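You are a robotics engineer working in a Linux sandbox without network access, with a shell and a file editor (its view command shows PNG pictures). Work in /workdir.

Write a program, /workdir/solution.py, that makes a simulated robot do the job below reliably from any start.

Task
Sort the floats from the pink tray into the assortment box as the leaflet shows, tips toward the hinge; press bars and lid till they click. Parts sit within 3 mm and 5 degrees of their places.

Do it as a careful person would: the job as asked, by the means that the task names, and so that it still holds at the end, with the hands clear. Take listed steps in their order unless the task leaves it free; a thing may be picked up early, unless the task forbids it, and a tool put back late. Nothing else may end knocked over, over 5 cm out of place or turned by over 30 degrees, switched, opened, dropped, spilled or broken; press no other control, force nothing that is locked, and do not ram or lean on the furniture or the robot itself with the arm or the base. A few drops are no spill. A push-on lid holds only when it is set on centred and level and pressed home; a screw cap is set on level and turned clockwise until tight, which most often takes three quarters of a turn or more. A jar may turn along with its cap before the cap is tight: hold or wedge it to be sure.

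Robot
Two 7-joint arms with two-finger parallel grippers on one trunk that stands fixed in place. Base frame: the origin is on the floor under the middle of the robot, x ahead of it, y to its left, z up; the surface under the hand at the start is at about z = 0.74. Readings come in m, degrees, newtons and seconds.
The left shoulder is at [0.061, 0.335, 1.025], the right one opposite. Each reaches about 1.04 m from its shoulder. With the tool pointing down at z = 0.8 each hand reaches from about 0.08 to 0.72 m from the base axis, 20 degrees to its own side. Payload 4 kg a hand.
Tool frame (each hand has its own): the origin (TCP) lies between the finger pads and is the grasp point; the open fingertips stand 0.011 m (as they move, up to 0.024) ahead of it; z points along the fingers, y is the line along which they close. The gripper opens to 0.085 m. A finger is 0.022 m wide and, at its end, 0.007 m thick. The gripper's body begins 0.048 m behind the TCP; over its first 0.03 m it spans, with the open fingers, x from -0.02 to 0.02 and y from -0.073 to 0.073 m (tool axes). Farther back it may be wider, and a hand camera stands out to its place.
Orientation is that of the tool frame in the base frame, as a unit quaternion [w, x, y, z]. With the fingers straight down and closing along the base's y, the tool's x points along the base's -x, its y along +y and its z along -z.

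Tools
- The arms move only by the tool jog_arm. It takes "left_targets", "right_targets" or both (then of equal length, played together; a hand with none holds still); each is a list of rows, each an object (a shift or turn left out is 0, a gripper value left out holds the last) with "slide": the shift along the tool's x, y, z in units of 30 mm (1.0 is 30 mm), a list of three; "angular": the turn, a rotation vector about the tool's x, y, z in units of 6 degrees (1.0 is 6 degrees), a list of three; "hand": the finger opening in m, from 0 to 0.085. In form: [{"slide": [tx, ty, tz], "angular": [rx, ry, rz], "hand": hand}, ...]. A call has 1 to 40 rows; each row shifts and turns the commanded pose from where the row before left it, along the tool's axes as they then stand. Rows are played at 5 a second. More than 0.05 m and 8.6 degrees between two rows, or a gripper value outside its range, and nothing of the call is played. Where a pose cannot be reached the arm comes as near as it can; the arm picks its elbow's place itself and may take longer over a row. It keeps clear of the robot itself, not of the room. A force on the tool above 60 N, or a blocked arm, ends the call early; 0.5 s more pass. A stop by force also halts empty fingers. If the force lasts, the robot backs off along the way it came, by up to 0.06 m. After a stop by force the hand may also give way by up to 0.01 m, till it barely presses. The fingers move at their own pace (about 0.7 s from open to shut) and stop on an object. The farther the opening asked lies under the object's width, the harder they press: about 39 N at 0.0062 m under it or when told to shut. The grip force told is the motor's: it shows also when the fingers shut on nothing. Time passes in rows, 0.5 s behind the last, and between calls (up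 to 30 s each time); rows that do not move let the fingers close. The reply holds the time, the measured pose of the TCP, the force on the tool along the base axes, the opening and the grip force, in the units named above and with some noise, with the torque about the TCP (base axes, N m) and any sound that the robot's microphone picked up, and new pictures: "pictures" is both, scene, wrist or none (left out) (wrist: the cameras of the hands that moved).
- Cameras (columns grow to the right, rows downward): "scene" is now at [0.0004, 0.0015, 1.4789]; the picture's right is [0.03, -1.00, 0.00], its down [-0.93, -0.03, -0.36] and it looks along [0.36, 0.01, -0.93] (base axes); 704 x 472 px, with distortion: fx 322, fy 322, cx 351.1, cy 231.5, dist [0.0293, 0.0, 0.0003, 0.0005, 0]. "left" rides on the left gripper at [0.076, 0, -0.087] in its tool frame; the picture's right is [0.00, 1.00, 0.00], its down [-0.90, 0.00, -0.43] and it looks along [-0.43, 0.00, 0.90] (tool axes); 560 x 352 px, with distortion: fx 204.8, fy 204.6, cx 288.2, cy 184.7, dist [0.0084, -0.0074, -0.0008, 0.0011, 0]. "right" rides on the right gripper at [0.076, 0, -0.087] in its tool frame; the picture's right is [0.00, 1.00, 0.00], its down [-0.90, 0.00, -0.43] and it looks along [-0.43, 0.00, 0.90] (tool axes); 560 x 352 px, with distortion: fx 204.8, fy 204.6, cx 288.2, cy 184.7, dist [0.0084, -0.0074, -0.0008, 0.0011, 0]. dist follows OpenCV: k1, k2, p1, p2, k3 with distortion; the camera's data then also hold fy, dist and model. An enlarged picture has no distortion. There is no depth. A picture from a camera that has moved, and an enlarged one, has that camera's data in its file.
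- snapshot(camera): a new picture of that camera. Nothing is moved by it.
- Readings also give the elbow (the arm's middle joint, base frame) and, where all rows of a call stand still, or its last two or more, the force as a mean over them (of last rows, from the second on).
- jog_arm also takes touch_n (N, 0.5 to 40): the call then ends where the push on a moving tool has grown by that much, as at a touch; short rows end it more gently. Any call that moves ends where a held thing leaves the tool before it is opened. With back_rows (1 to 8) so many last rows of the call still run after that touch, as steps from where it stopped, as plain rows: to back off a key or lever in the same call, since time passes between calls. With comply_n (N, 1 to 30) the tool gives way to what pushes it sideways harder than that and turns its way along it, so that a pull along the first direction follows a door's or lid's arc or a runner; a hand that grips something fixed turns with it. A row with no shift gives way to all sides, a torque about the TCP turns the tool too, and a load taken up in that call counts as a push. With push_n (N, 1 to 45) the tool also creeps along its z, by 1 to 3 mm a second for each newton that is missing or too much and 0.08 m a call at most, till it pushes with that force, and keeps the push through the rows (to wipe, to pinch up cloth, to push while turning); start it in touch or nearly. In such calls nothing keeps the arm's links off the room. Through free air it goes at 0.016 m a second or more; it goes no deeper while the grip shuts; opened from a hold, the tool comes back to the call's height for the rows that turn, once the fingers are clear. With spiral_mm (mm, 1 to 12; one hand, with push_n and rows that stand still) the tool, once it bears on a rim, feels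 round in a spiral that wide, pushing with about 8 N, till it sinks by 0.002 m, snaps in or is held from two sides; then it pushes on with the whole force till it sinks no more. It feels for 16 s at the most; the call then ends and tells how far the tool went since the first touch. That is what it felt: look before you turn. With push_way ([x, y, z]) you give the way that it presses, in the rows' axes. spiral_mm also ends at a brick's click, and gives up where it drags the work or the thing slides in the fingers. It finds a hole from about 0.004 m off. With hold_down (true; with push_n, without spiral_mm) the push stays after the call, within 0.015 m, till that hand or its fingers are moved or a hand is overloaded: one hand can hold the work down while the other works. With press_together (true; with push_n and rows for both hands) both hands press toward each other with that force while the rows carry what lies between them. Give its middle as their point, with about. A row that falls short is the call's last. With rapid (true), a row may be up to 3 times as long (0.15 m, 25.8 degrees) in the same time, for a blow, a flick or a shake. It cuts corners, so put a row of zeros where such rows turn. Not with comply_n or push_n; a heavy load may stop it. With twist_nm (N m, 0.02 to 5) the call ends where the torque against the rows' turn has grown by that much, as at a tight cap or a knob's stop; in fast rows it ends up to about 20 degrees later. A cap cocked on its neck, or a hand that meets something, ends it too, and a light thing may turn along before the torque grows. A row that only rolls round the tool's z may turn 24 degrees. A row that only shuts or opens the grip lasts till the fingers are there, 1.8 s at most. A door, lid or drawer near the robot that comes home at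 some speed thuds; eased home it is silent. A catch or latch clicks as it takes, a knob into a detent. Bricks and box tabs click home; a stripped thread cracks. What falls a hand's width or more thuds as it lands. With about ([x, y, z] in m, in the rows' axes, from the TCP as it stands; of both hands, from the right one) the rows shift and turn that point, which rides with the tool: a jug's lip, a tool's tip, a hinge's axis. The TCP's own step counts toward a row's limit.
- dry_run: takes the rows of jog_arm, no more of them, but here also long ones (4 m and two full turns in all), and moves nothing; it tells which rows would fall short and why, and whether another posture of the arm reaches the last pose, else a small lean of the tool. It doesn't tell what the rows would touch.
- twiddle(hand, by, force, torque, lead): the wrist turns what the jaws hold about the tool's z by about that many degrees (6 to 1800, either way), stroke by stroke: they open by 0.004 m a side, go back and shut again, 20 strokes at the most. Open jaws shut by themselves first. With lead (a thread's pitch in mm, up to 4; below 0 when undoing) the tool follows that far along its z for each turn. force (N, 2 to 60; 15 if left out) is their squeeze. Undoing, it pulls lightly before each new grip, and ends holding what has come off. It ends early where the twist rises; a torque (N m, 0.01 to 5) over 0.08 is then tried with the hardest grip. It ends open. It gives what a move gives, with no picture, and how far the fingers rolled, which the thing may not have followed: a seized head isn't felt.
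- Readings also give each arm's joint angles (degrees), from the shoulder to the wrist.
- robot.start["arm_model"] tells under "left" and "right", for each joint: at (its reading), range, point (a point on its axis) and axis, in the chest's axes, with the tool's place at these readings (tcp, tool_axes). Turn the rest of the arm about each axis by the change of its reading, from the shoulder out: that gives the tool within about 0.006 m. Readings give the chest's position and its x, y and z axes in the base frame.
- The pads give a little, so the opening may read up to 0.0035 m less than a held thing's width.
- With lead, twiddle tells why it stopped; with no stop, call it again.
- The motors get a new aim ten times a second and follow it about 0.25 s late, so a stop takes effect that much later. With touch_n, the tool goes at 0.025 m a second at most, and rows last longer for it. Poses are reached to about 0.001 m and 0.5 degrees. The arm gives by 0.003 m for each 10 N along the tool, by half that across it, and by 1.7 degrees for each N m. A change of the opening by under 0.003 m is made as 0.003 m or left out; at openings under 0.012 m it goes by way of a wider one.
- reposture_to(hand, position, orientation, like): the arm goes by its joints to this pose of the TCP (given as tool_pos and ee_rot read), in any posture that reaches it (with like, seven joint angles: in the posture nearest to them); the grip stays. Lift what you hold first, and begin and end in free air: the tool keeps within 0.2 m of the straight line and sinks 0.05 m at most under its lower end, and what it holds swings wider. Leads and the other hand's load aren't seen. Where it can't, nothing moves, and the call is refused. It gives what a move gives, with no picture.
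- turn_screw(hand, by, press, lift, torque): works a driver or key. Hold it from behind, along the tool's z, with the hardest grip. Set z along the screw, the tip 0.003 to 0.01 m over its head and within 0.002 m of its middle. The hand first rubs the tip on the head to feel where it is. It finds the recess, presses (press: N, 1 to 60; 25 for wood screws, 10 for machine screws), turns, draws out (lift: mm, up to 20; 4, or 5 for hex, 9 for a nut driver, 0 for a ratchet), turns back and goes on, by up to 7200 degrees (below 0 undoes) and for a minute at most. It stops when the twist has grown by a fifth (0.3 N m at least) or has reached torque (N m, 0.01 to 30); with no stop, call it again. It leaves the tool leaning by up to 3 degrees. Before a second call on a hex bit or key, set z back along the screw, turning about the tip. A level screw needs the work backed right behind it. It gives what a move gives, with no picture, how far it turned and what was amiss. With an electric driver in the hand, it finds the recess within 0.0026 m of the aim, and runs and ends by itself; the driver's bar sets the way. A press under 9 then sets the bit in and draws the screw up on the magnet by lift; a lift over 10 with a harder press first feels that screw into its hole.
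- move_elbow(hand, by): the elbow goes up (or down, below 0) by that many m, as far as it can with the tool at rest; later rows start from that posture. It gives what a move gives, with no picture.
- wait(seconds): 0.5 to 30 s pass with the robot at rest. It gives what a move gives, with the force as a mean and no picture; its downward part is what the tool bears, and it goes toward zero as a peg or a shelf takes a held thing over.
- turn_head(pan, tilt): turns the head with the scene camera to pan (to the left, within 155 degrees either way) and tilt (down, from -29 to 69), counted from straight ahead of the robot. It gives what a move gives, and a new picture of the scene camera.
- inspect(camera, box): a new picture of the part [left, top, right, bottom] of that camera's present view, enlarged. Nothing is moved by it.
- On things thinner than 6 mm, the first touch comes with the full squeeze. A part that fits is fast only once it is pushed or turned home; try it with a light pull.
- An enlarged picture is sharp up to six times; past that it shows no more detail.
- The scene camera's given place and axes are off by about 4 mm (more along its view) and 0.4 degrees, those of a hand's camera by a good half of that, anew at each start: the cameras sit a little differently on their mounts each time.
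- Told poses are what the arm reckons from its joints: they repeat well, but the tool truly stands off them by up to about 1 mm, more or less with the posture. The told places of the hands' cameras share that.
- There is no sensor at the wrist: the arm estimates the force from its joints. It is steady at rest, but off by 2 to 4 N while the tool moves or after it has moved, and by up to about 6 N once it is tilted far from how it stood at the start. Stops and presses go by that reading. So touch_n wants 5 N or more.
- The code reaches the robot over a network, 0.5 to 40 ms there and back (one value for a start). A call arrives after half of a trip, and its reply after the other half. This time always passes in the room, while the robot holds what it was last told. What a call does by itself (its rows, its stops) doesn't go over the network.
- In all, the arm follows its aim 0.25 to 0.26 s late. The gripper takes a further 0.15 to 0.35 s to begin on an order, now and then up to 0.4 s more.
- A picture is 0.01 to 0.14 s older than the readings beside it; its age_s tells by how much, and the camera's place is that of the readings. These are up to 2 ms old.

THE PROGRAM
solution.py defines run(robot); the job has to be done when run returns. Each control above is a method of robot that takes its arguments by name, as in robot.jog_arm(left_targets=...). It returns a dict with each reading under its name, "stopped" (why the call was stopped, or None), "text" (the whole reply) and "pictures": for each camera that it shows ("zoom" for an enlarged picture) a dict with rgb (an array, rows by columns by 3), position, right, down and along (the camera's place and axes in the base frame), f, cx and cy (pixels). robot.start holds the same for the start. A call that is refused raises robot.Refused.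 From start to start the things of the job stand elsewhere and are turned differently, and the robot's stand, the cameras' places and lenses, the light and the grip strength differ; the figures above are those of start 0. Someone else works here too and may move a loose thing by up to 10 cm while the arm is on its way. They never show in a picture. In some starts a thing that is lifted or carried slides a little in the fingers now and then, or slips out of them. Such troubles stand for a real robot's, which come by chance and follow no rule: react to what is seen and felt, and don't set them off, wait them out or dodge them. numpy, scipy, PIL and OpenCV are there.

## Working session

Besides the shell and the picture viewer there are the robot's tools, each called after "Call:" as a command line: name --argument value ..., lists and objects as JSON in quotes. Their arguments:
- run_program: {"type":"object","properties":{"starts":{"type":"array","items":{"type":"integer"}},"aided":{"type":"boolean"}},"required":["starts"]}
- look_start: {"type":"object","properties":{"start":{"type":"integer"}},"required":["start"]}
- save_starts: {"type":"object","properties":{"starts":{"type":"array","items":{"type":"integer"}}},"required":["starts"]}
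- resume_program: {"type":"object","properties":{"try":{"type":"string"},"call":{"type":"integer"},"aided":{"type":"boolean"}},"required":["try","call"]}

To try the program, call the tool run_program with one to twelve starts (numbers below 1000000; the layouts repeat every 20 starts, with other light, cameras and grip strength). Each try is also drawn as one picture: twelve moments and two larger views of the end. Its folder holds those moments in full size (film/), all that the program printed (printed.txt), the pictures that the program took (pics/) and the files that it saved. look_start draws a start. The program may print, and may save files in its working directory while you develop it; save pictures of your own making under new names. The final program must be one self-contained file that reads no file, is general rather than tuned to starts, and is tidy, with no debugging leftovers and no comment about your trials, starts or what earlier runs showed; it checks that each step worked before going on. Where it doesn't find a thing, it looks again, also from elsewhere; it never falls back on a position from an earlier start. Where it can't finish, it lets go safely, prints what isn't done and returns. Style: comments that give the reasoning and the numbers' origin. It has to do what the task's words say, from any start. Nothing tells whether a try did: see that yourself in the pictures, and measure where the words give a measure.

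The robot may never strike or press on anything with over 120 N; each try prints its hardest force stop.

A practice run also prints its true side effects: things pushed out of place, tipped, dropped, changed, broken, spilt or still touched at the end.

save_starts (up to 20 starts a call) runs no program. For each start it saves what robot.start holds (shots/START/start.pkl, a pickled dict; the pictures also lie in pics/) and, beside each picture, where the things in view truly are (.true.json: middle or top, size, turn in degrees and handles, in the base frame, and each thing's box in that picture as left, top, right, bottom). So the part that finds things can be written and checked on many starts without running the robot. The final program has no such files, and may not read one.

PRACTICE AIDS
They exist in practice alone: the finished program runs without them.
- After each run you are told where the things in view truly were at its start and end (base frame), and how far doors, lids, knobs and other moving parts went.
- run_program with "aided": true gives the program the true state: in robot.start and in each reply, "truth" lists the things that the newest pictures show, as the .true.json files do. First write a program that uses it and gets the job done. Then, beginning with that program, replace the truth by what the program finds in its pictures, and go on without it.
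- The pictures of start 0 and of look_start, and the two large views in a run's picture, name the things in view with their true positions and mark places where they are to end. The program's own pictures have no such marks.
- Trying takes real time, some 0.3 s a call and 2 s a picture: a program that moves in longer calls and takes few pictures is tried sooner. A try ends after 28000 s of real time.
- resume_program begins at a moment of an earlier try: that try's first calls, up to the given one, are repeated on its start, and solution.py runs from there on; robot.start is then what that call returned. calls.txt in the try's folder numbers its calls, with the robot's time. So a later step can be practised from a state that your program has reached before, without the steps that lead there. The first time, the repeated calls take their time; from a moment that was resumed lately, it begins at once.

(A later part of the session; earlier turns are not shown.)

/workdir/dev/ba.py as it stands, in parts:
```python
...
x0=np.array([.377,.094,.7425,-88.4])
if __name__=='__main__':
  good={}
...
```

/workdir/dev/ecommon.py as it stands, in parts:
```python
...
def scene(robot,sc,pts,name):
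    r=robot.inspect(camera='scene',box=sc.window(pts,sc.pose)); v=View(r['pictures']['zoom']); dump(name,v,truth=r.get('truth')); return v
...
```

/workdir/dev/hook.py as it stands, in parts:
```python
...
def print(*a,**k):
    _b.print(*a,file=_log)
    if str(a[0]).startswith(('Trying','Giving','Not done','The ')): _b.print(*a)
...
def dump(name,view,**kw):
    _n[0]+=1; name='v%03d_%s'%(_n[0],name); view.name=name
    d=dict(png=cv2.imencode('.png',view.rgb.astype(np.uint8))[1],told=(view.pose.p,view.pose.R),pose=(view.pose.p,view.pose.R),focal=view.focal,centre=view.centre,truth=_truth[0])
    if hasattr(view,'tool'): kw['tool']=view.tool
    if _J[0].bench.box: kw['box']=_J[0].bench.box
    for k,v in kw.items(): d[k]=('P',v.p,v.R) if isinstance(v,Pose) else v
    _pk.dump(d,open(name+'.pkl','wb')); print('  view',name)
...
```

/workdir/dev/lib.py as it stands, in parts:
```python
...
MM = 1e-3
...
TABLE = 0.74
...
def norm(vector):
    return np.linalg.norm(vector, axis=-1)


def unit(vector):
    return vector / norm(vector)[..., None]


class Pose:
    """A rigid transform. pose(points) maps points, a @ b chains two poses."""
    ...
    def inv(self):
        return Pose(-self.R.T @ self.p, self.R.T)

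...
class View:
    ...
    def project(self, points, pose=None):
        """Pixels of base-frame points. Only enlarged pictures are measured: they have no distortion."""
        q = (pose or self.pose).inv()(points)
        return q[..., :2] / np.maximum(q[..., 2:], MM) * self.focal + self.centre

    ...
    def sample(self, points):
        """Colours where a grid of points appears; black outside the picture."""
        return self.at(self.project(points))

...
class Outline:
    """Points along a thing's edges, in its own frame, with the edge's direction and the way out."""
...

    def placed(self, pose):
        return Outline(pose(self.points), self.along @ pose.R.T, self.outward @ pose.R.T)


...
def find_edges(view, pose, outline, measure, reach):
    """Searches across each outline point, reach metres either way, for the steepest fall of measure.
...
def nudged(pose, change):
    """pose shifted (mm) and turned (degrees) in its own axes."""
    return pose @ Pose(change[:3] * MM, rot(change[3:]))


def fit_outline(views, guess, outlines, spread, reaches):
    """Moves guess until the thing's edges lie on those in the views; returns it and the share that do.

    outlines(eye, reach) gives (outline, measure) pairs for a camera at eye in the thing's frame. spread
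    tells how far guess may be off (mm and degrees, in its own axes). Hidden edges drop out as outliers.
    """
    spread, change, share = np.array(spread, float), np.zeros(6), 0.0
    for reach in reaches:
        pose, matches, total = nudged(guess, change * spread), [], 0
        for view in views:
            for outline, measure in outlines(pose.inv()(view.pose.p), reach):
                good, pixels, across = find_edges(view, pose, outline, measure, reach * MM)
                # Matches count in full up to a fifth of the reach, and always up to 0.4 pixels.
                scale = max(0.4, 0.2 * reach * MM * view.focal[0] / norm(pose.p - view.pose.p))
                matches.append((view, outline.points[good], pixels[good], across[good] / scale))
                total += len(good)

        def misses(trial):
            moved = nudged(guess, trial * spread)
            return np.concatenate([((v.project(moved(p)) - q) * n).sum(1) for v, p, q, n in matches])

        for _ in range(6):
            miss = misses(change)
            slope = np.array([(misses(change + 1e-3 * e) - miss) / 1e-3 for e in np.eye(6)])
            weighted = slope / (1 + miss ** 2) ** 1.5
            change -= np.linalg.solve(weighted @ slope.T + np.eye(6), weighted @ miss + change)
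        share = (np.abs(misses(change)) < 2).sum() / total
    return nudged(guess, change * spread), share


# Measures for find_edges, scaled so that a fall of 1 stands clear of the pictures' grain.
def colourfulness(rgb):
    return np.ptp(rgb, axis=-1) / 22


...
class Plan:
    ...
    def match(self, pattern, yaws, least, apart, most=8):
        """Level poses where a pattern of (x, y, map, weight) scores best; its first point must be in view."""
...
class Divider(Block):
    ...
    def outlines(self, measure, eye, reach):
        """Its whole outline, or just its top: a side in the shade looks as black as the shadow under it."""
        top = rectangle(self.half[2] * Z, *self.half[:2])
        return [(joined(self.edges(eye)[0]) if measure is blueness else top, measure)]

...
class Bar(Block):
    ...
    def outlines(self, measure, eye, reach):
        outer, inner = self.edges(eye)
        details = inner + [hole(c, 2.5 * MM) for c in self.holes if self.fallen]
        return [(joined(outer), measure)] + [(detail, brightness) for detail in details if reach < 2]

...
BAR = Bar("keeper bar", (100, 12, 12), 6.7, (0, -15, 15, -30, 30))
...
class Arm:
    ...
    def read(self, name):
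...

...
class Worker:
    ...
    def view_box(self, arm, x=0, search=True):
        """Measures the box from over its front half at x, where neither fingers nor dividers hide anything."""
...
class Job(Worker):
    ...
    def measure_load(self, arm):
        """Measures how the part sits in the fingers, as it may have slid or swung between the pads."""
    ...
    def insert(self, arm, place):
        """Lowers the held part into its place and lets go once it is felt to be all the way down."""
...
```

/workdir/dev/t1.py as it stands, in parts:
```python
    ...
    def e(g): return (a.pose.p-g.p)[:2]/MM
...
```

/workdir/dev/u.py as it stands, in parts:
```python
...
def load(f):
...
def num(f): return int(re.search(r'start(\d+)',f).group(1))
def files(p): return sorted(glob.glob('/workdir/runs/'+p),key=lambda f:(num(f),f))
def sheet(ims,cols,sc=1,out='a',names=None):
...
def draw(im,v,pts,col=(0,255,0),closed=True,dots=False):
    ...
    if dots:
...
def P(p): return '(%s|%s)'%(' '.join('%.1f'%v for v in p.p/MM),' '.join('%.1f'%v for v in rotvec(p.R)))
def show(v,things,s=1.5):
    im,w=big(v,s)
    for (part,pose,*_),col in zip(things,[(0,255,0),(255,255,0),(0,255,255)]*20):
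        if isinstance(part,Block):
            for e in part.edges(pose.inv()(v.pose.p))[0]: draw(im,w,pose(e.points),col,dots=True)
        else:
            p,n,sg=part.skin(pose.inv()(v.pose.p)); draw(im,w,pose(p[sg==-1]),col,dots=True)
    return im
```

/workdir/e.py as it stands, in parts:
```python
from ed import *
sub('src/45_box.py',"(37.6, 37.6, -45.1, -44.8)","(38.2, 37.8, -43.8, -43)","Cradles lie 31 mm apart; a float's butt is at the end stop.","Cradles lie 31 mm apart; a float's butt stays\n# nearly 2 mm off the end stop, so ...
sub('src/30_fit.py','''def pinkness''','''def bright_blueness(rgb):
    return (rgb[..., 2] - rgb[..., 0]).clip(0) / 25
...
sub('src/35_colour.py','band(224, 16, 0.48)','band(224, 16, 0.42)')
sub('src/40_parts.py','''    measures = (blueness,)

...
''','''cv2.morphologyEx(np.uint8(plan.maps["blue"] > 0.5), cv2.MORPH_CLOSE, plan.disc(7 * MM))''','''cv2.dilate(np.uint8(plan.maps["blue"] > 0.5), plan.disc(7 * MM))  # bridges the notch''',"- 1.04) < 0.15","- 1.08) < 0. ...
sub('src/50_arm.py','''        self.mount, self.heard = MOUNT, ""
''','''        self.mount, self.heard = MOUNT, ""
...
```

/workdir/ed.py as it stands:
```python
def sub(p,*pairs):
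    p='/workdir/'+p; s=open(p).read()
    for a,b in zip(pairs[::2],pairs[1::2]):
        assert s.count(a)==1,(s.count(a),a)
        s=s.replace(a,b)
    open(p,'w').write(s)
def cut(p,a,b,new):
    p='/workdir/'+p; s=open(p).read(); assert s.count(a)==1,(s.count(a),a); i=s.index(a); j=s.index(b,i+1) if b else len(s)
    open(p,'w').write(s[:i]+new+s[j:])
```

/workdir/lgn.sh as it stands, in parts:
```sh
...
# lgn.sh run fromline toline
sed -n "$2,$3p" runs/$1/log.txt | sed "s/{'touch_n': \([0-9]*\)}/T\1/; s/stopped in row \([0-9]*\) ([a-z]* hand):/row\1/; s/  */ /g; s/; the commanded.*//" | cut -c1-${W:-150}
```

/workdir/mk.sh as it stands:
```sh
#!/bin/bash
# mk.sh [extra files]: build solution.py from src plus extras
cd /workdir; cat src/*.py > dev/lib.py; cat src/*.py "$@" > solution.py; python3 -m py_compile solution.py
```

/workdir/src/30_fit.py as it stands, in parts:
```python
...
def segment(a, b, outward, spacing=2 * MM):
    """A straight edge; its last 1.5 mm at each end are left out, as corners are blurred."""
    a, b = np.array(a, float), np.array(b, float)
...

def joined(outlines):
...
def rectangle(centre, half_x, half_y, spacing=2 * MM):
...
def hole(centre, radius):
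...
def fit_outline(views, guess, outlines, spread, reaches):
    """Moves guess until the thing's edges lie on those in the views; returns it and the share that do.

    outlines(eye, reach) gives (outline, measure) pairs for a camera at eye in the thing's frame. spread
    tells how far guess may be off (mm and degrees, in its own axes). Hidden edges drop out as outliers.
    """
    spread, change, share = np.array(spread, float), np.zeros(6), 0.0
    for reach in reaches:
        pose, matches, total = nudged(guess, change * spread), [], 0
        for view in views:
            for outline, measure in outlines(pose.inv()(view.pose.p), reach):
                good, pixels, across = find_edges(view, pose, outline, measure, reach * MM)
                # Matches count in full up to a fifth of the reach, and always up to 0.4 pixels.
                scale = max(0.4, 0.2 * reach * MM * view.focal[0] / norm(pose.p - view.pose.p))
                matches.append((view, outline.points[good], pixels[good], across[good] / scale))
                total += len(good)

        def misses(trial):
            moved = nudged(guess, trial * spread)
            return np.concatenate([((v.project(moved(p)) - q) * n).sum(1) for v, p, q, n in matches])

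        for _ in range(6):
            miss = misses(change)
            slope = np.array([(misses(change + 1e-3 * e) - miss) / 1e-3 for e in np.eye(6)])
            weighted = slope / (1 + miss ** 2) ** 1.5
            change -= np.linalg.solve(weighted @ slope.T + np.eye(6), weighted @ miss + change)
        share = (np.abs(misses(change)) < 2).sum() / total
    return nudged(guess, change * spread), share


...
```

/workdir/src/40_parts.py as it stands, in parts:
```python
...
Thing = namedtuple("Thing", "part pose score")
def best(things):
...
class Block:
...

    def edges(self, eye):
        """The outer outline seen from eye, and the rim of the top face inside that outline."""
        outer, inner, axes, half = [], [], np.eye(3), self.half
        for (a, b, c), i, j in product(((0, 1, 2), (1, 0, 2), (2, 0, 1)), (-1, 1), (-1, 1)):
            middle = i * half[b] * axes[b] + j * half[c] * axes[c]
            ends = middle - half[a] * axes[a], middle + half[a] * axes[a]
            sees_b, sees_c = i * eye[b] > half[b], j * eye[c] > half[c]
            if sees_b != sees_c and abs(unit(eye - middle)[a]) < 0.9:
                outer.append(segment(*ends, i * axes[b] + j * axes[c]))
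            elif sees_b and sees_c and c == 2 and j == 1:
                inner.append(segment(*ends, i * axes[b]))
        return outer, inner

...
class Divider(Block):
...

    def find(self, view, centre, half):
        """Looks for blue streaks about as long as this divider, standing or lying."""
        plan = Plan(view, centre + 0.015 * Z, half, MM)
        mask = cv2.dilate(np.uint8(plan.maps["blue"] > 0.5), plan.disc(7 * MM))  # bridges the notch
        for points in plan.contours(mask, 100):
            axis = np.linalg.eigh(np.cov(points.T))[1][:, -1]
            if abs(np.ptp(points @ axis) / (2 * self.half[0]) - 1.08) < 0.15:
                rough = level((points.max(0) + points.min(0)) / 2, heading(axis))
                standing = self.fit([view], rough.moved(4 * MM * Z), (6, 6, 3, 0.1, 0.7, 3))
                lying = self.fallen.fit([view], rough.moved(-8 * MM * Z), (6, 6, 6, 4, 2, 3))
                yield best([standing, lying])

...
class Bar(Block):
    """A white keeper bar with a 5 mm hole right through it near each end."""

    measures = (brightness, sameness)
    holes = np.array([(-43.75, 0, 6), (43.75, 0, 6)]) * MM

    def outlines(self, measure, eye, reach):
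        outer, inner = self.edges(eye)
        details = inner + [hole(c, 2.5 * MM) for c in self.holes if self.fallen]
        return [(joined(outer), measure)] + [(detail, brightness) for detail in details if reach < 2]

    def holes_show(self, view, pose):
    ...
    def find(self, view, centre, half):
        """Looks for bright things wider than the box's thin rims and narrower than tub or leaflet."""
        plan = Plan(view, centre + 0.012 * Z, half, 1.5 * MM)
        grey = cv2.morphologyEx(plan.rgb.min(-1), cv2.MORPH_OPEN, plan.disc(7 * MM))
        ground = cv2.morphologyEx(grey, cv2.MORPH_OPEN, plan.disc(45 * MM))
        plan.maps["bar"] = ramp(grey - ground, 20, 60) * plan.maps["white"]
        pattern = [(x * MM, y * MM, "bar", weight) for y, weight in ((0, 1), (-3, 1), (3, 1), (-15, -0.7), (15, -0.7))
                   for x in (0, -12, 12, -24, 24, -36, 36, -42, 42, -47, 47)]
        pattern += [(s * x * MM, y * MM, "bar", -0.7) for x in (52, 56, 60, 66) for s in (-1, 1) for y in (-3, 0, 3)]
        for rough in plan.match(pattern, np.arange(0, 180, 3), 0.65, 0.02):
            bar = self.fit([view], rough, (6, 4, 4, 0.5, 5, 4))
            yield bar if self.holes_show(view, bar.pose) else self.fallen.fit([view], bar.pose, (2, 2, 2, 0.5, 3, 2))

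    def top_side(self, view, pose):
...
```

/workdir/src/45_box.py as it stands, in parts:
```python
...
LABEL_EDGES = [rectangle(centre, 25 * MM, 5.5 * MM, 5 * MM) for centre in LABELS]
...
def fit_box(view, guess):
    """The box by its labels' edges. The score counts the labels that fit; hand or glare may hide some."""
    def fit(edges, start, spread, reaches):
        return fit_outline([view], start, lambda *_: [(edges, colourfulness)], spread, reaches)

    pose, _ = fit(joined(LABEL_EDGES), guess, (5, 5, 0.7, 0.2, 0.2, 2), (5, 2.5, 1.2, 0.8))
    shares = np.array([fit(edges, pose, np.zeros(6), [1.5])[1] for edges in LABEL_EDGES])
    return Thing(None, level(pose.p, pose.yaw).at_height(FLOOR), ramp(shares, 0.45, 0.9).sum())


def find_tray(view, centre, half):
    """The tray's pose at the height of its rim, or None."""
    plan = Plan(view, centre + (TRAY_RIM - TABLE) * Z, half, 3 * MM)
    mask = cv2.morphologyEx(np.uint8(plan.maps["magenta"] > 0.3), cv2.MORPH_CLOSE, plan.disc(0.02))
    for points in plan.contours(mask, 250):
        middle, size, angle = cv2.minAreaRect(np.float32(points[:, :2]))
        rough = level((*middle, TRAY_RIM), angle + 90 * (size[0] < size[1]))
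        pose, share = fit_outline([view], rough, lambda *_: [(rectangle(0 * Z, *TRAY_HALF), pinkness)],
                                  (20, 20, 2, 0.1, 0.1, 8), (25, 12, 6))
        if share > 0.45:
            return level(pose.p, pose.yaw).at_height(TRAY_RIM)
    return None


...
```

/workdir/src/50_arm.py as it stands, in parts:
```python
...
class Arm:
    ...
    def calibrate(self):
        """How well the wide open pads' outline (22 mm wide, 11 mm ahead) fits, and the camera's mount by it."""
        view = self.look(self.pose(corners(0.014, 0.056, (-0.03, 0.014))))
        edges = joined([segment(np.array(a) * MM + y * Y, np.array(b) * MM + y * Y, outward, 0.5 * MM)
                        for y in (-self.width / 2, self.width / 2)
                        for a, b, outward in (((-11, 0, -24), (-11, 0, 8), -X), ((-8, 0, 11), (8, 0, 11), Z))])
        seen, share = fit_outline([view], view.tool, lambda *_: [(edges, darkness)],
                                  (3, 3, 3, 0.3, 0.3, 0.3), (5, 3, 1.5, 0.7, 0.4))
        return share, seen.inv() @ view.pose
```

```bash
cd /workdir && cp -r src old/src_$(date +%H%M) && cp dev/lib.py dev/lib_old.py && python3 - <<'EOF'
from ed import *
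sub('src/30_fit.py',
'''    def placed(self, pose):''','''    def __getitem__(self, chosen):
        return Outline(self.points[chosen], self.along[chosen], self.outward[chosen])

    def placed(self, pose):''')
cut('src/30_fit.py','def fit_outline(','# Measures for find_edges','''def fit_outline(views, guess, outlines, spread, reaches):
    """Moves guess until the thing's edges lie on those in the views; returns it and each outline's share that do.

    outlines(eye) gives (outline, measure) pairs for a camera at eye in the thing's frame. spread tells
    how far guess may be off (mm and degrees, in its own axes). Hidden edges drop out as outliers.
    """
    spread, change = np.array(spread, float), np.zeros(6)
    for reach in reaches:
        pose, matches = nudged(guess, change * spread), []
        for view in views:
            pairs = outlines(pose.inv()(view.pose.p))
            found = [find_edges(view, pose, outline, measure, reach * MM) for outline, measure in pairs]
            good, pixels, across = map(np.concatenate, zip(*found))
            # Matches count in full up to a fifth of the reach, and always up to 0.4 pixels.
            scale = max(0.4, 0.2 * reach * MM * view.focal[0] / norm(pose.p - view.pose.p))
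            points = np.concatenate([outline.points for outline, _ in pairs])
            groups = np.concatenate([[k] * len(outline.points) for k, (outline, _) in enumerate(pairs)])
            matches.append((view, points, pixels, across * good[:, None] / scale, good, groups))

        def misses(trial):
            moved = nudged(guess, trial * spread)
            return np.concatenate([((v.project(moved(p)) - q) * n).sum(1) for v, p, q, n, *_ in matches])

        for leniency in (3, 2, 1.5, 1, 1, 1, 1):
            miss = misses(change)
            slope = np.array([(misses(change + 1e-3 * e) - miss) / 1e-3 for e in np.eye(6)])
            weighted = slope / (1 + (miss / leniency) ** 2) ** 1.5
            change -= np.linalg.solve(weighted @ slope.T + np.eye(6), weighted @ miss + change)
    good, groups = (np.concatenate([match[k] for match in matches]) for k in (-2, -1))
    shares = np.bincount(groups, good & (np.abs(misses(change)) < 2)) / np.bincount(groups)
    return nudged(guess, change * spread), shares


''')
EOF
cd dev && python3 - <<'EOF'
from u import *
fs=[f for f in files('*/v*measure_load.pkl')]
import collections
c=collections.defaultdict(list)
for f in fs:
    d=pickle.load(open(f,'rb')); c[d['part']].append(f)
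print({k:len(v) for k,v in c.items()})
pickle.dump(dict(c),open('loads.pkl','wb'))
sel=c['keeper bar'][::4][:6]+c['short divider'][-3:]+c['long divider'][-3:]
sheet([cv2.resize(load(f).rgb,(560,352)) for f in sel],3,0.9,'a',[f[14:-17] for f in sel])
EOF
```

```text
{'long divider': 72, 'short divider': 20, 'wooden float': 19, 'pink float': 18, 'lime float': 20, 'orange float': 54, 'keeper bar': 21}
```

View /workdir/pics/a.png

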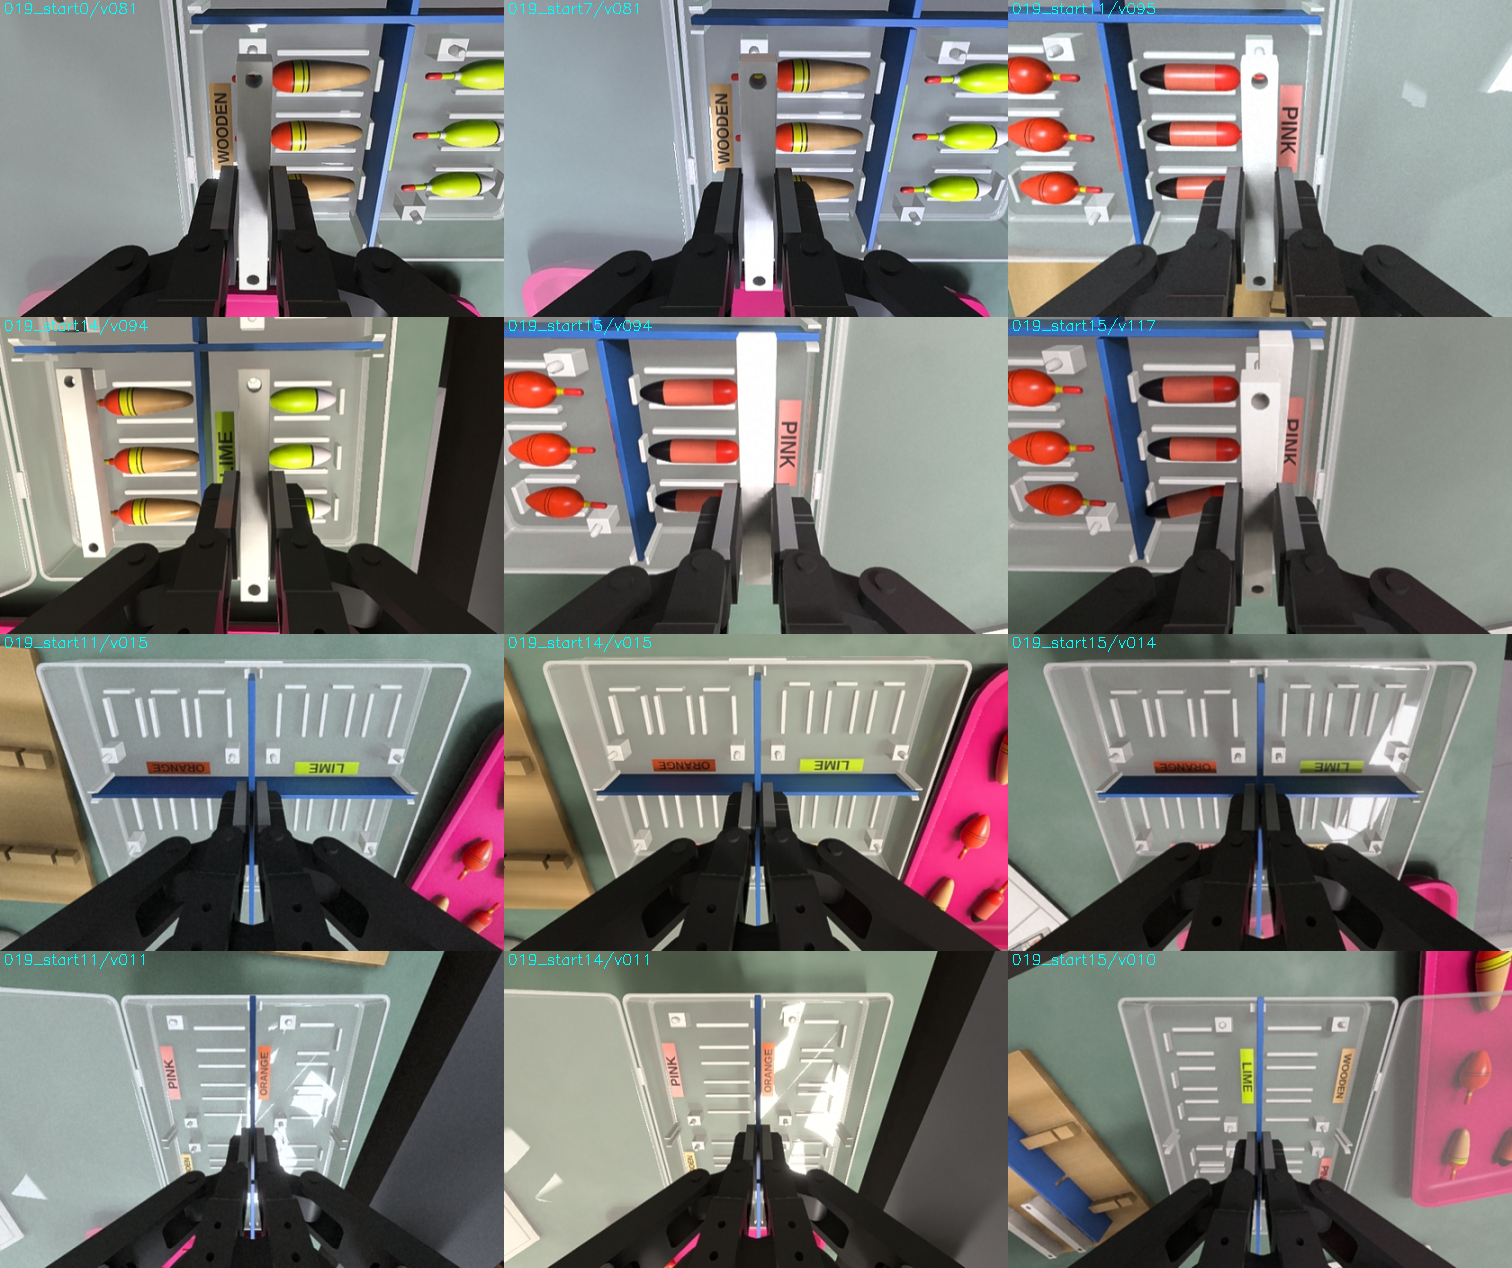

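```bash
cd /workdir && python3 - <<'EOF'
from ed import *
sub('src/30_fit.py','outlines(eye) gives (outline, measure) pairs for a camera at eye in the thing\'s frame. spread tells\n    how far','outlines(eye, reach) gives (outline, measure) pairs for a camera at eye in the thing\'s frame. spread\n    tells how far',
'pairs = outlines(pose.inv()(view.pose.p))','pairs = outlines(pose.inv()(view.pose.p), reach)')
cut('src/40_parts.py','    def edges(self, eye):','    def find(self, view, centre, half):\n        """Looks for blue','''    def silhouette(self, eye):
        """The outer outline seen from eye, without the edges that point at it."""
        edges, axes, half = [], np.eye(3), self.half
        for (a, b, c), i, j in product(((0, 1, 2), (1, 0, 2), (2, 0, 1)), (-1, 1), (-1, 1)):
            middle = i * half[b] * axes[b] + j * half[c] * axes[c]
            if (i * eye[b] > half[b]) != (j * eye[c] > half[c]) and abs(unit(eye - middle)[a]) < 0.9:
                edges.append(segment(middle - half[a] * axes[a], middle + half[a] * axes[a], i * axes[b] + j * axes[c]))
        return joined(edges)

    def outlines(self, measure, whole, eye, reach):
        """Sides and ends of its whole outline, or just of its top: a shaded face can't be told from a shadow."""
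        edges = self.silhouette(eye) if whole else rectangle(self.half[2] * Z, *self.half[:2])
        lengthwise = np.abs(edges.along[:, 0]) > 0.5
        return [(edges[lengthwise], measure), (edges[~lengthwise], measure)]

    def fit(self, views, guess, spread):
        reaches = [reach for reach in (12, 6, 3, 1.5, 0.8) if reach <= 2 * max(spread[:3])]
        fits = [fit_outline(views, guess, partial(self.outlines, *style), spread, reaches) for style in self.styles]
        return best(Thing(self, pose, self.rate(views[-1], pose, *shares[:2])) for pose, shares in fits)


class Divider(Block):
    """A blue strip, notched in the middle to cross the other one."""

    styles = (blueness, True), (bright_blueness, False)

    def rate(self, view, pose, sides, ends):
        return (3 * sides + ends) / 4

''')
cut('src/40_parts.py','    measures = (brightness, sameness)','    def find(self, view, centre, half):\n        """Looks for bright','''    styles = (brightness, True), (sameness, True), (brightness, False)
    holes = np.array([(-43.75, 0, 6), (43.75, 0, 6)]) * MM

    def outlines(self, measure, whole, eye, reach):
        rims = [(hole(centre, 2.5 * MM), brightness) for centre in self.holes if self.fallen and reach < 2]
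        return super().outlines(measure, whole, eye, reach) + rims

    def rate(self, view, pose, sides, ends):
        """Other white strips have such sides, but not the ends. A hole shows on top unless it has fallen."""
        rims = np.array([hole(centre, 1.5 * MM).points for centre in self.holes])
        dark = np.percentile(view.sample(pose(rims)).min(-1), 30, axis=1)
        face = np.median(view.sample(pose(rims * (0.85, 1, 1))).min(-1), axis=1)
        return np.sqrt(sides * ends) * (np.any(dark < 0.65 * face) == bool(self.fallen))

''')
sub('src/40_parts.py','''            bar = self.fit([view], rough, (6, 4, 4, 0.5, 5, 4))
            yield bar if self.holes_show(view, bar.pose) else self.fallen.fit([view], bar.pose, (2, 2, 2, 0.5, 3, 2))
''','''            bar = self.fit([view], rough, (6, 4, 4, 3, 4, 4))
            yield bar if bar.score else self.fallen.fit([view], bar.pose, (2, 2, 2, 2, 2, 2))
''')
cut('src/45_box.py','    def fit(edges, start','    return Thing(None','''    pose, shares = fit_outline([view], guess, lambda *_: [(edges, colourfulness) for edges in LABEL_EDGES],
                               (5, 5, 0.7, 0.2, 0.2, 2), (5, 2.5, 1.2, 0.8))
''')
sub('src/45_box.py','pose, share = fit_outline([view], rough','pose, [share] = fit_outline([view], rough')
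sub('src/50_arm.py','seen, share = fit_outline','seen, [share] = fit_outline')
sub('dev/u.py',"for e in part.edges(pose.inv()(v.pose.p))[0]: draw(im,w,pose(e.points),col,dots=True)","draw(im,w,pose(part.silhouette(pose.inv()(v.pose.p)).points),col,dots=True)")
EOF
./mk.sh dev/hook.py; cd dev; cat > b2.py <<'EOF'
from u import *
import lib_old as O
# box fit old vs new
d=[]
for f in files('019*/v*view_box.pkl')[::2]+files('019*/v*insert.pkl')[::2]:
    v=load(f); q=[q for q in v.truth or [] if 'box' in q['name']]
    if not q: continue
    g=v.box.moved(np.random.default_rng(1).normal(size=3)*[2*MM,2*MM,0])
    a=O.fit_box(v,g); b=fit_box(v,g)
    d.append([a.score,b.score,norm((a.pose.p-q[0]['centre'])[:2])/MM,norm((b.pose.p-q[0]['centre'])[:2])/MM,norm(a.pose.p-b.pose.p)/MM])
    if d[-1][-1]>.3 or abs(a.score-b.score)>.6: print(f[14:],np.array(d[-1]))
d=np.array(d); print(len(d),d.mean(0),d.max(0))
EOF
python3 b2.py
```

```text
019_start0/v006_view_box.pkl [0.   0.   6.43 4.74 1.69]
019_start15/v035_view_box.pkl [3.94 3.14 1.69 1.69 0.  ]
019_start0/v069_insert.pkl [1.32 1.32 0.22 0.38 0.56]
019_start11/v088_insert.pkl [0.88 0.64 1.39 1.75 1.46]
019_start15/v028_insert.pkl [3.   2.33 1.87 1.85 0.04]
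019_start15/v048_insert.pkl [3.   2.19 0.7  0.72 0.03]
019_start15/v093_insert.pkl [1.26 0.64 1.56 1.55 0.02]
019_start15/v114_insert.pkl [0.39 0.18 2.83 1.82 1.41]
115 [2.63 2.52 1.25 1.23 0.07] [ 4.    4.   10.51 10.43  1.69]
```

```bash
cd /workdir && python3 - <<'EOF'
from ed import *
sub('src/45_box.py','(5, 2.5, 1.2, 0.8))','(5, 2.5, 1.2, 1.2))')
EOF
./mk.sh dev/hook.py; cd dev; python3 b2.py | tail -1; cat > b3.py <<'EOF'
from u import *
import lib_old as O
# bars in the scene views: true and false
t0=time.time(); crops=[];names=[]
fs=files('007*/scene2.pkl')+[sorted(glob.glob(r+'/v*scene.pkl'))[k] for r in sorted(glob.glob('/workdir/runs/019*')) for k in (0,2)]
for f in fs:
    v=load(f); ray=v.pose.R@np.r_[(v.size/2-v.centre)/v.focal,1]; c=v.pose.p+ray*(TABLE-v.pose.p[2])/ray[2]
    c=np.array([.49,.04 if c[1]>-.1 else -.3,TABLE])
    th=list(BAR.find(v,c,(.3,.29)))
    print(f[14:],' '.join('%s%.2f'%('' if t.part.fallen else '*',t.score) for t in th))
    for t in th:
        if t.score>.3:
            im=show(v,[t],2); q=(v.project(t.pose.p)*2).astype(int); im=np.pad(im,((90,90),(90,90),(0,0)))
            crops.append(im[q[1]:q[1]+180,q[0]:q[0]+180]); names.append('%d %s%.2f z%.0f'%(num(f),'' if t.part.fallen else '*',t.score,t.pose.p[2]/MM))
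print(time.time()-t0)
sheet(crops,11,0.8,'a',names)
EOF
python3 b3.py
```

```text
115 [2.63 2.57 1.25 1.23 0.08] [ 4.    4.   10.51 10.55  1.8 ]
007_start0/scene2.pkl 1.00 0.91 0.98 1.00 0.33 0.47 *0.25 *0.46
007_start1/scene2.pkl 1.00 0.94 0.86 0.96
007_start2/scene2.pkl 1.00 1.00 0.96 1.00 0.49 0.52
007_start3/scene2.pkl 1.00 0.91 0.96 0.98 0.26 0.48 *0.29 0.22
007_start4/scene2.pkl 0.99 0.99 0.97 0.93
007_start7/scene2.pkl 0.97 0.98 1.00 0.99
007_start8/scene2.pkl 0.96 0.99 1.00 0.98 *0.23 0.14
007_start10/scene2.pkl 1.00 1.00 0.89 0.96 0.48 0.23
007_start13/scene2.pkl 1.00 0.98 0.98 0.98 *0.41 *0.41
007_start14/scene2.pkl 0.92 1.00 1.00 1.00 0.20 0.26 *0.38 *0.45
007_start15/scene2.pkl 0.97 0.99 1.00 1.00
007_start19/scene2.pkl 0.95 0.96 0.90 1.00 *0.48 0.19 *0.53 0.39
019_start0/v003_scene.pkl 0.91 0.93 1.00 *0.35 *0.37 0.48 *0.25 0.29
019_start0/v005_scene.pkl 1.00 0.98 1.00 0.91 *0.40 *0.49 *0.22 *0.29
019_start1/v003_scene.pkl 0.84 0.91 *0.43 *0.26 *0.46
019_start1/v005_scene.pkl 0.98 0.83 0.91 0.93
019_start10/v003_scene.pkl 0.38 *0.48 *0.16 *0.37
019_start10/v005_scene.pkl 0.91 0.92 0.98 0.88 0.29 *0.38
019_start11/v004_scene.pkl *0.87 0.89 0.96 *0.38 *0.59 *0.49 0.12 *0.52
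019_start11/v006_scene.pkl *0.86 0.79 0.94 0.95 *0.30 *0.54 *0.44 0.17
019_start14/v004_scene.pkl *0.00 *0.36 *0.26 0.15 *0.21 *0.39 *0.50 *0.47
019_start14/v006_scene.pkl 1.00 0.98 0.98 1.00 *0.54 0.25 *0.50 0.24
019_start15/v003_scene.pkl 
019_start15/v005_scene.pkl 0.97 1.00 0.99 1.00
019_start2/v003_scene.pkl 1.00 0.98 *0.13 *0.15 *0.22 0.10
019_start2/v005_scene.pkl 1.00 1.00 0.98 1.00 *0.53 *0.46
019_start7/v003_scene.pkl 0.95
019_start7/v005_scene.pkl 0.95 1.00 1.00 0.97
18.987252473831177
```

View /workdir/pics/a.png

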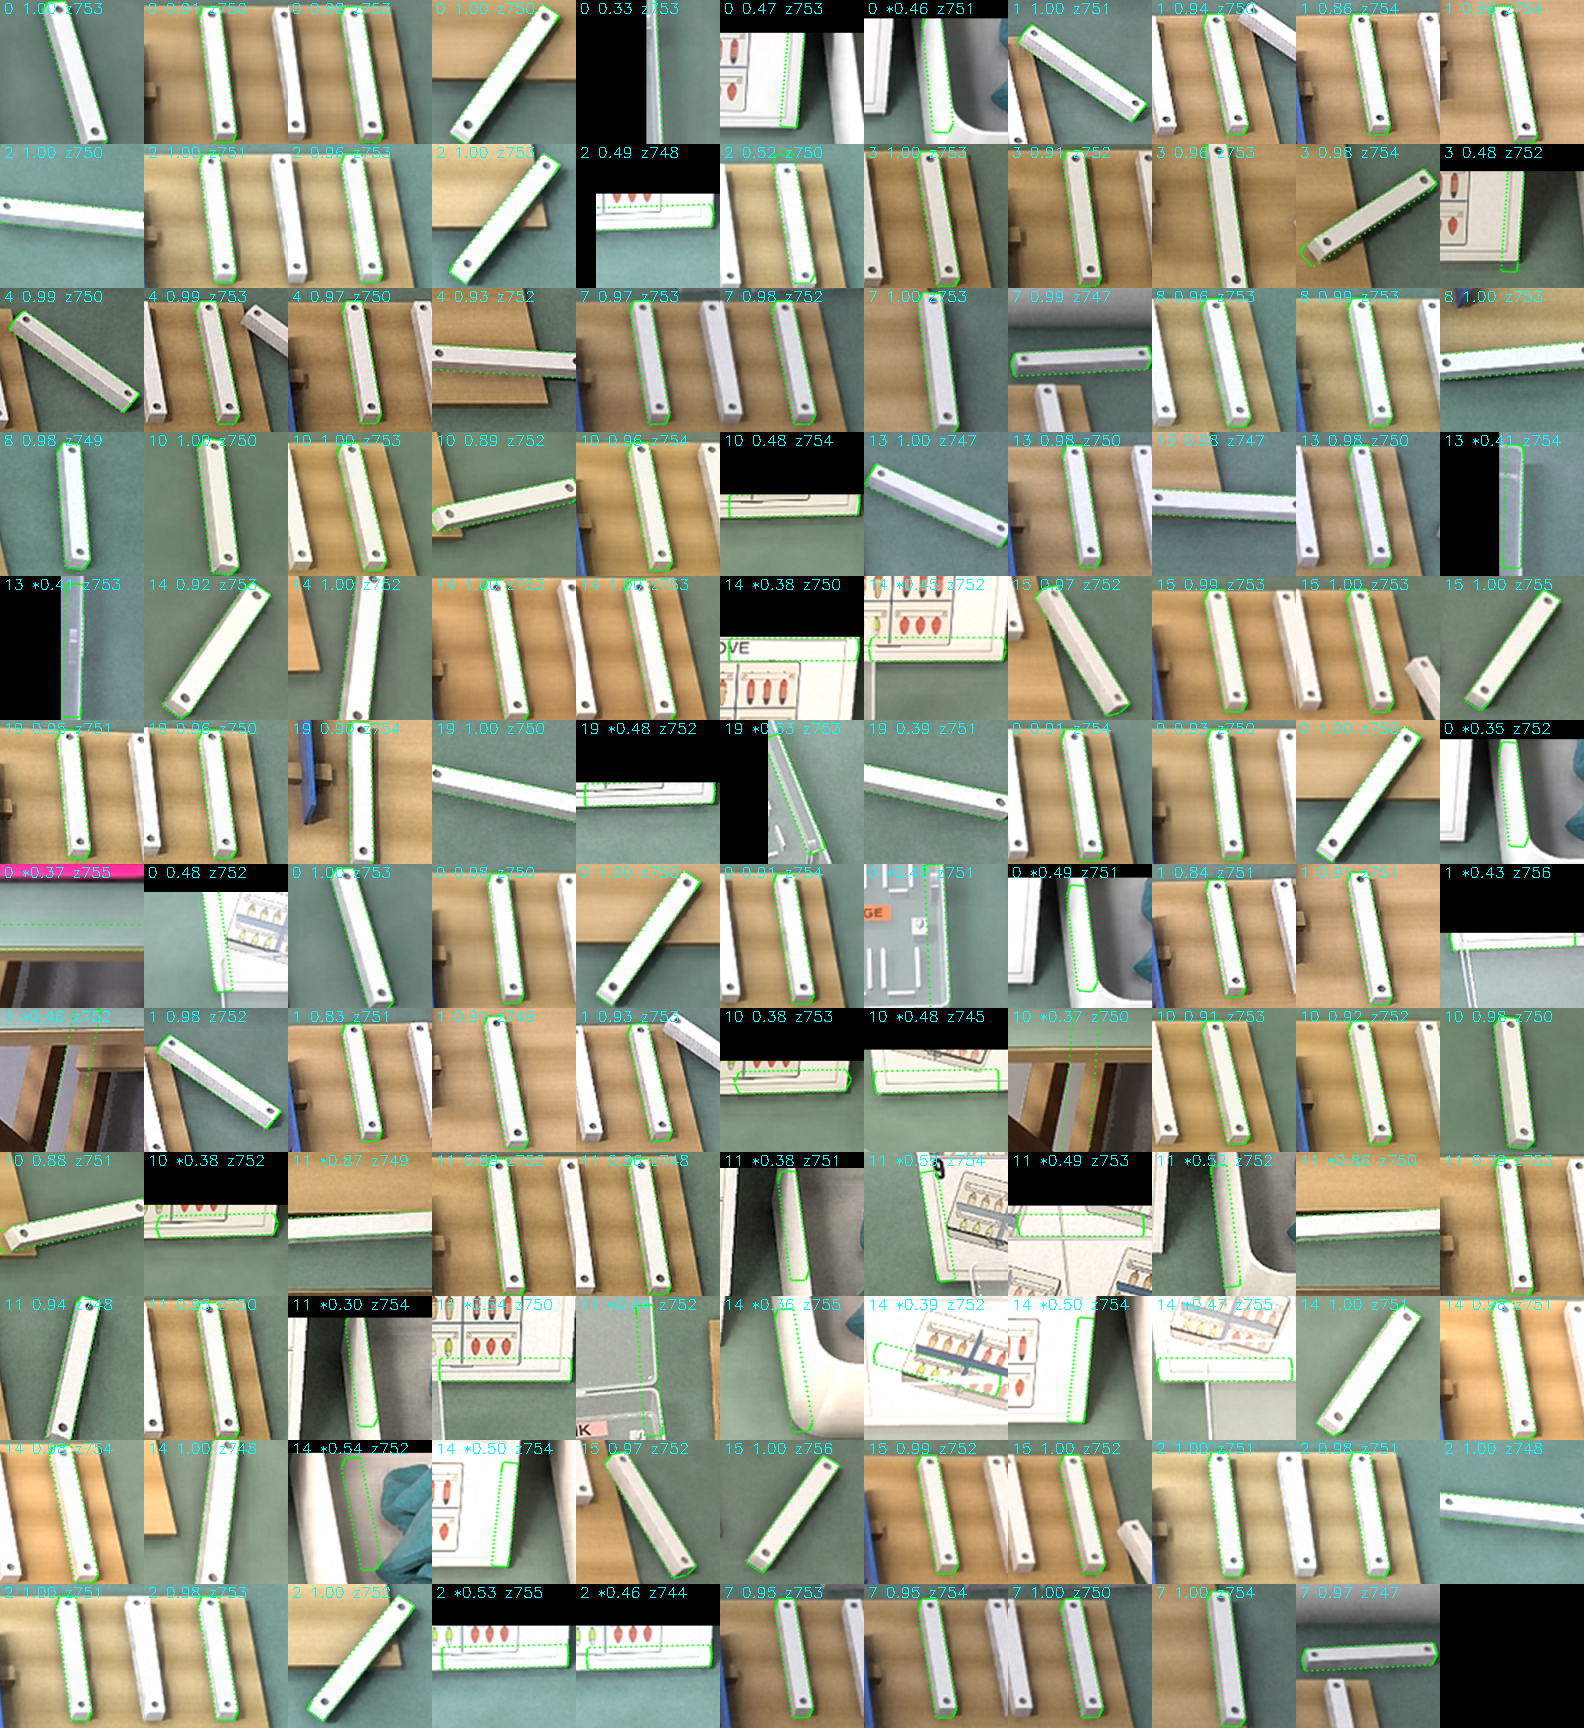

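```bash
cd /workdir/dev && cat > b4.py <<'EOF'
from u import *
rng=np.random.default_rng(0)
def pairs(pattern,name):
    out=[]
    for r in sorted(glob.glob('/workdir/runs/'+pattern)):
        try: lines=open(r+'/log.txt').read().split('\n')
        except: continue
        peer=None
        for i,l in enumerate(lines):
            if l.endswith('_peer'): peer=l.split()[-1]
            if l.endswith('_pick') and name in lines[i+1]:
                p=np.array(re.search(r'\((.*?)\|',lines[i+1]).group(1).split(),float)*MM
                out.append((r+'/'+peer+'.pkl',r+'/'+l.split()[-1]+'.pkl',p))
    return out
if __name__=='__main__':
  ps=pairs(sys.argv[1],'keeper bar')+[('/workdir/runs/019_start11/v102_peer.pkl',None,np.array([.241,-.208,0])),('/workdir/runs/019_start15/v090_peer.pkl',None,np.array([.529,-.392,0]))]
  for a,b,p in ps:
    far=load(a); res=[]
    for k in range(3):
        c=np.r_[p[:2]+rng.normal(size=2)*3*MM,TABLE]
        th=[t for t in BAR.find(far,c,(.12,.12)) if norm((t.pose.p-p)[:2])<.02]
        res.append(best(th) if th else None)
    s=a[18:-9]+' '+' '.join('%s%.2f'%('' if t.part.fallen else '*',t.score) if t else '--' for t in res)
    ok=[t for t in res if t]
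    if ok:
        t=ok[0]; s+=' sd%.1f z%.1f'%(np.ptp([q.pose.p for q in ok],axis=0).max()/MM,t.pose.p[2]/MM)
        if b:
            near=load(b); t1=t.part.fit([far,near],t.pose,(2,2,5,2,4,3)); t2=t.part.fit([near],t1.pose,(.5,1,0,0,0,1))
            s+=' | %.2f %.2f z%.1f roll %.1f pitch %.1f'%(t1.score,t2.score,t2.pose.p[2]/MM,*np.degrees(t2.pose.R[2,1::-1]))
    print(s)
  for f in pickle.load(open('loads.pkl','rb'))['keeper bar']:
    v=load(f); e=v.tool@v.held; t=BAR.fit([v],e,(2,.2,.3,.1,.5,1)); t2=BAR.fit([v],e@Pose(3*MM*X),(2,.2,.3,.1,.5,1)); t3=BAR.fit([v],e@Pose(-9*MM*X),(2,.2,.3,.1,.5,1)); t4=BAR.fit([v],e@Pose(-9*MM*X),(6,.2,.3,.1,.5,1))
    print(f[18:-17],'%.2f'%t.score,P(e.inv()@t.pose),*['| %.2f %.1f'%(q.score,(e.inv()@q.pose).p[0]/MM) for q in (t2,t3,t4)])
EOF
python3 b4.py '019*'
```

```text
start0/v078 1.00 1.00 1.00 sd0.1 z754.0 | 1.00 1.00 z754.8 roll -2.2 pitch 0.5
start0/v083 1.00 1.00 1.00 sd0.0 z754.3 | 0.97 1.00 z754.9 roll -3.3 pitch 0.4
start0/v088 1.00 1.00 1.00 sd0.0 z745.9 | 0.98 1.00 z746.1 roll -2.1 pitch 0.1
start0/v093 1.00 1.00 1.00 sd0.0 z753.9 | 0.98 0.96 z754.3 roll 2.3 pitch 0.0
start11/v086 1.00 1.00 1.00 sd0.0 z754.1 | 1.00 1.00 z754.0 roll -1.6 pitch -0.2
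start11/v092 1.00 1.00 1.00 sd0.0 z746.1 | 1.00 1.00 z746.0 roll 1.6 pitch 0.1
start11/v097 1.00 1.00 0.96 sd0.0 z754.2 | 1.00 1.00 z753.9 roll -0.5 pitch -0.1
start14/v078 1.00 1.00 1.00 sd0.0 z753.3 | 0.84 0.82 z753.7 roll -1.5 pitch -0.4
start14/v083 1.00 1.00 1.00 sd0.0 z753.6 | 0.00 0.00 z753.8 roll 2.9 pitch 1.9
start14/v086 1.00 1.00 1.00 sd0.0 z745.5 | 0.84 1.00 z745.9 roll 2.2 pitch -0.5
start14/v091 1.00 1.00 1.00 sd0.0 z745.8 | 0.98 1.00 z745.8 roll 2.7 pitch -0.2
start14/v100 1.00 1.00 1.00 sd0.0 z753.5 | 1.00 1.00 z753.5 roll -2.7 pitch -0.2
start15/v081 1.00 1.00 1.00 sd0.0 z745.9 | 1.00 1.00 z746.3 roll 2.0 pitch 0.3
start15/v085 1.00 1.00 1.00 sd0.0 z754.1 | 0.91 1.00 z754.7 roll 0.7 pitch -0.3
start15/v090 *0.00 *0.00 *0.00 sd0.5 z750.9 | 0.27 0.39 z754.2 roll -2.1 pitch 0.0
start15/v101 1.00 1.00 1.00 sd0.0 z745.8 | 0.89 0.96 z746.5 roll -0.4 pitch 0.0
start7/v078 1.00 1.00 1.00 sd0.0 z754.2 | 0.96 1.00 z753.5 roll 0.4 pitch -0.4
start7/v083 1.00 1.00 1.00 sd0.0 z754.1 | 1.00 1.00 z753.7 roll 0.9 pitch -0.1
start7/v094 1.00 1.00 1.00 sd0.1 z754.5 | 0.91 1.00 z753.4 roll -1.1 pitch -0.2
start7/v099 1.00 1.00 1.00 sd0.0 z745.8 | 1.00 0.97 z746.1 roll -0.0 pitch 0.0
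start7/v108 1.00 1.00 1.00 sd0.0 z745.8 | 0.96 0.95 z745.9 roll -0.3 pitch 0.0
start7/v117 0.75 0.75 0.75 sd0.0 z746.0 | 0.77 0.98 z746.0 roll -1.9 pitch -0.3
start11/v102 *1.00 *1.00 *1.00 sd0.0 z745.9
start15/v090 0.96 0.96 0.96 sd0.1 z750.2
start0/v081 0.75 (-0.4 -0.1 -0.3|-0.0 0.4 -0.3) | 0.79 -0.3 | 0.38 -8.5 | 0.76 -0.4
start0/v086 0.56 (0.4 0.0 -0.3|-0.0 -0.3 0.1) | 0.21 0.7 | 0.00 -11.0 | 0.00 -11.2
start0/v091 0.79 (-0.3 -0.0 -0.1|-0.0 0.2 0.3) | 0.79 -0.3 | 0.00 -6.9 | 0.79 -0.3
start0/v096 0.33 (-0.2 -0.0 -0.2|0.0 0.7 -0.5) | 0.00 3.4 | 0.00 -10.9 | 0.00 -10.9
start7/v081 0.80 (0.2 -0.0 0.3|0.0 -0.1 0.0) | 0.82 0.2 | 0.29 -8.7 | 0.82 0.2
start7/v087 0.71 (-0.5 0.0 0.0|0.0 0.1 0.3) | 0.46 1.3 | 0.00 -10.5 | 0.00 -11.8
start7/v097 0.71 (-0.4 -0.1 0.2|0.0 0.3 0.0) | 0.71 -0.4 | 0.00 -5.5 | 0.71 -0.4
start11/v090 0.82 (0.2 -0.1 0.1|0.0 0.1 0.2) | 0.80 0.1 | 0.23 -10.8 | 0.24 -10.7
start11/v095 0.67 (-0.1 0.0 -0.0|0.0 0.2 0.5) | 0.60 0.0 | 0.36 -10.6 | 0.29 -10.9
start11/v100 0.76 (-0.0 -0.1 -0.0|0.0 0.2 0.2) | 0.76 0.0 | 0.51 -8.2 | 0.55 -7.5
start14/v081 0.74 (-0.0 0.0 -0.3|-0.0 -0.1 0.2) | 0.74 0.0 | 0.61 -7.3 | 0.74 -0.0
start14/v089 0.65 (-0.1 0.1 -0.2|0.0 -0.5 -0.3) | 0.84 2.7 | 0.23 -9.6 | 0.23 -9.6
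start14/v094 0.69 (-0.7 -0.0 -0.4|-0.0 -0.2 -0.4) | 0.71 -0.6 | 0.51 -10.1 | 0.57 -10.2
start14/v103 0.67 (0.0 0.0 -0.0|0.0 0.1 0.2) | 0.56 0.3 | 0.00 -11.2 | 0.00 -12.6
start15/v088 0.64 (-0.1 0.1 -0.3|-0.0 -0.1 0.2) | 0.56 0.1 | 0.20 -11.6 | 0.00 -12.4
start15/v092 0.00 (-1.1 0.2 -0.2|0.0 -0.1 0.5) | 0.00 5.6 | 0.37 -7.1 | 0.00 -2.8
start15/v094 0.00 (0.1 -0.2 -0.1|0.0 0.0 0.5) | 0.00 4.6 | 0.00 -9.0 | 0.00 -8.7
start15/v106 0.42 (-2.7 -0.1 -0.6|0.0 -2.0 0.0) | 0.44 0.3 | 0.00 -11.1 | 0.00 -12.4
start15/v109 0.49 (-0.4 0.0 -0.4|0.0 -0.7 0.0) | 0.00 8.0 | 0.00 -11.9 | 0.00 -11.9
start15/v113 0.48 (-1.0 0.1 0.2|-0.0 -0.3 -0.1) | 0.00 2.9 | 0.00 -11.0 | 0.00 -13.4
start15/v117 0.49 (-0.3 -0.0 0.2|0.0 -0.2 0.0) | 0.37 5.7 | 0.00 -10.3 | 0.00 -12.6
```

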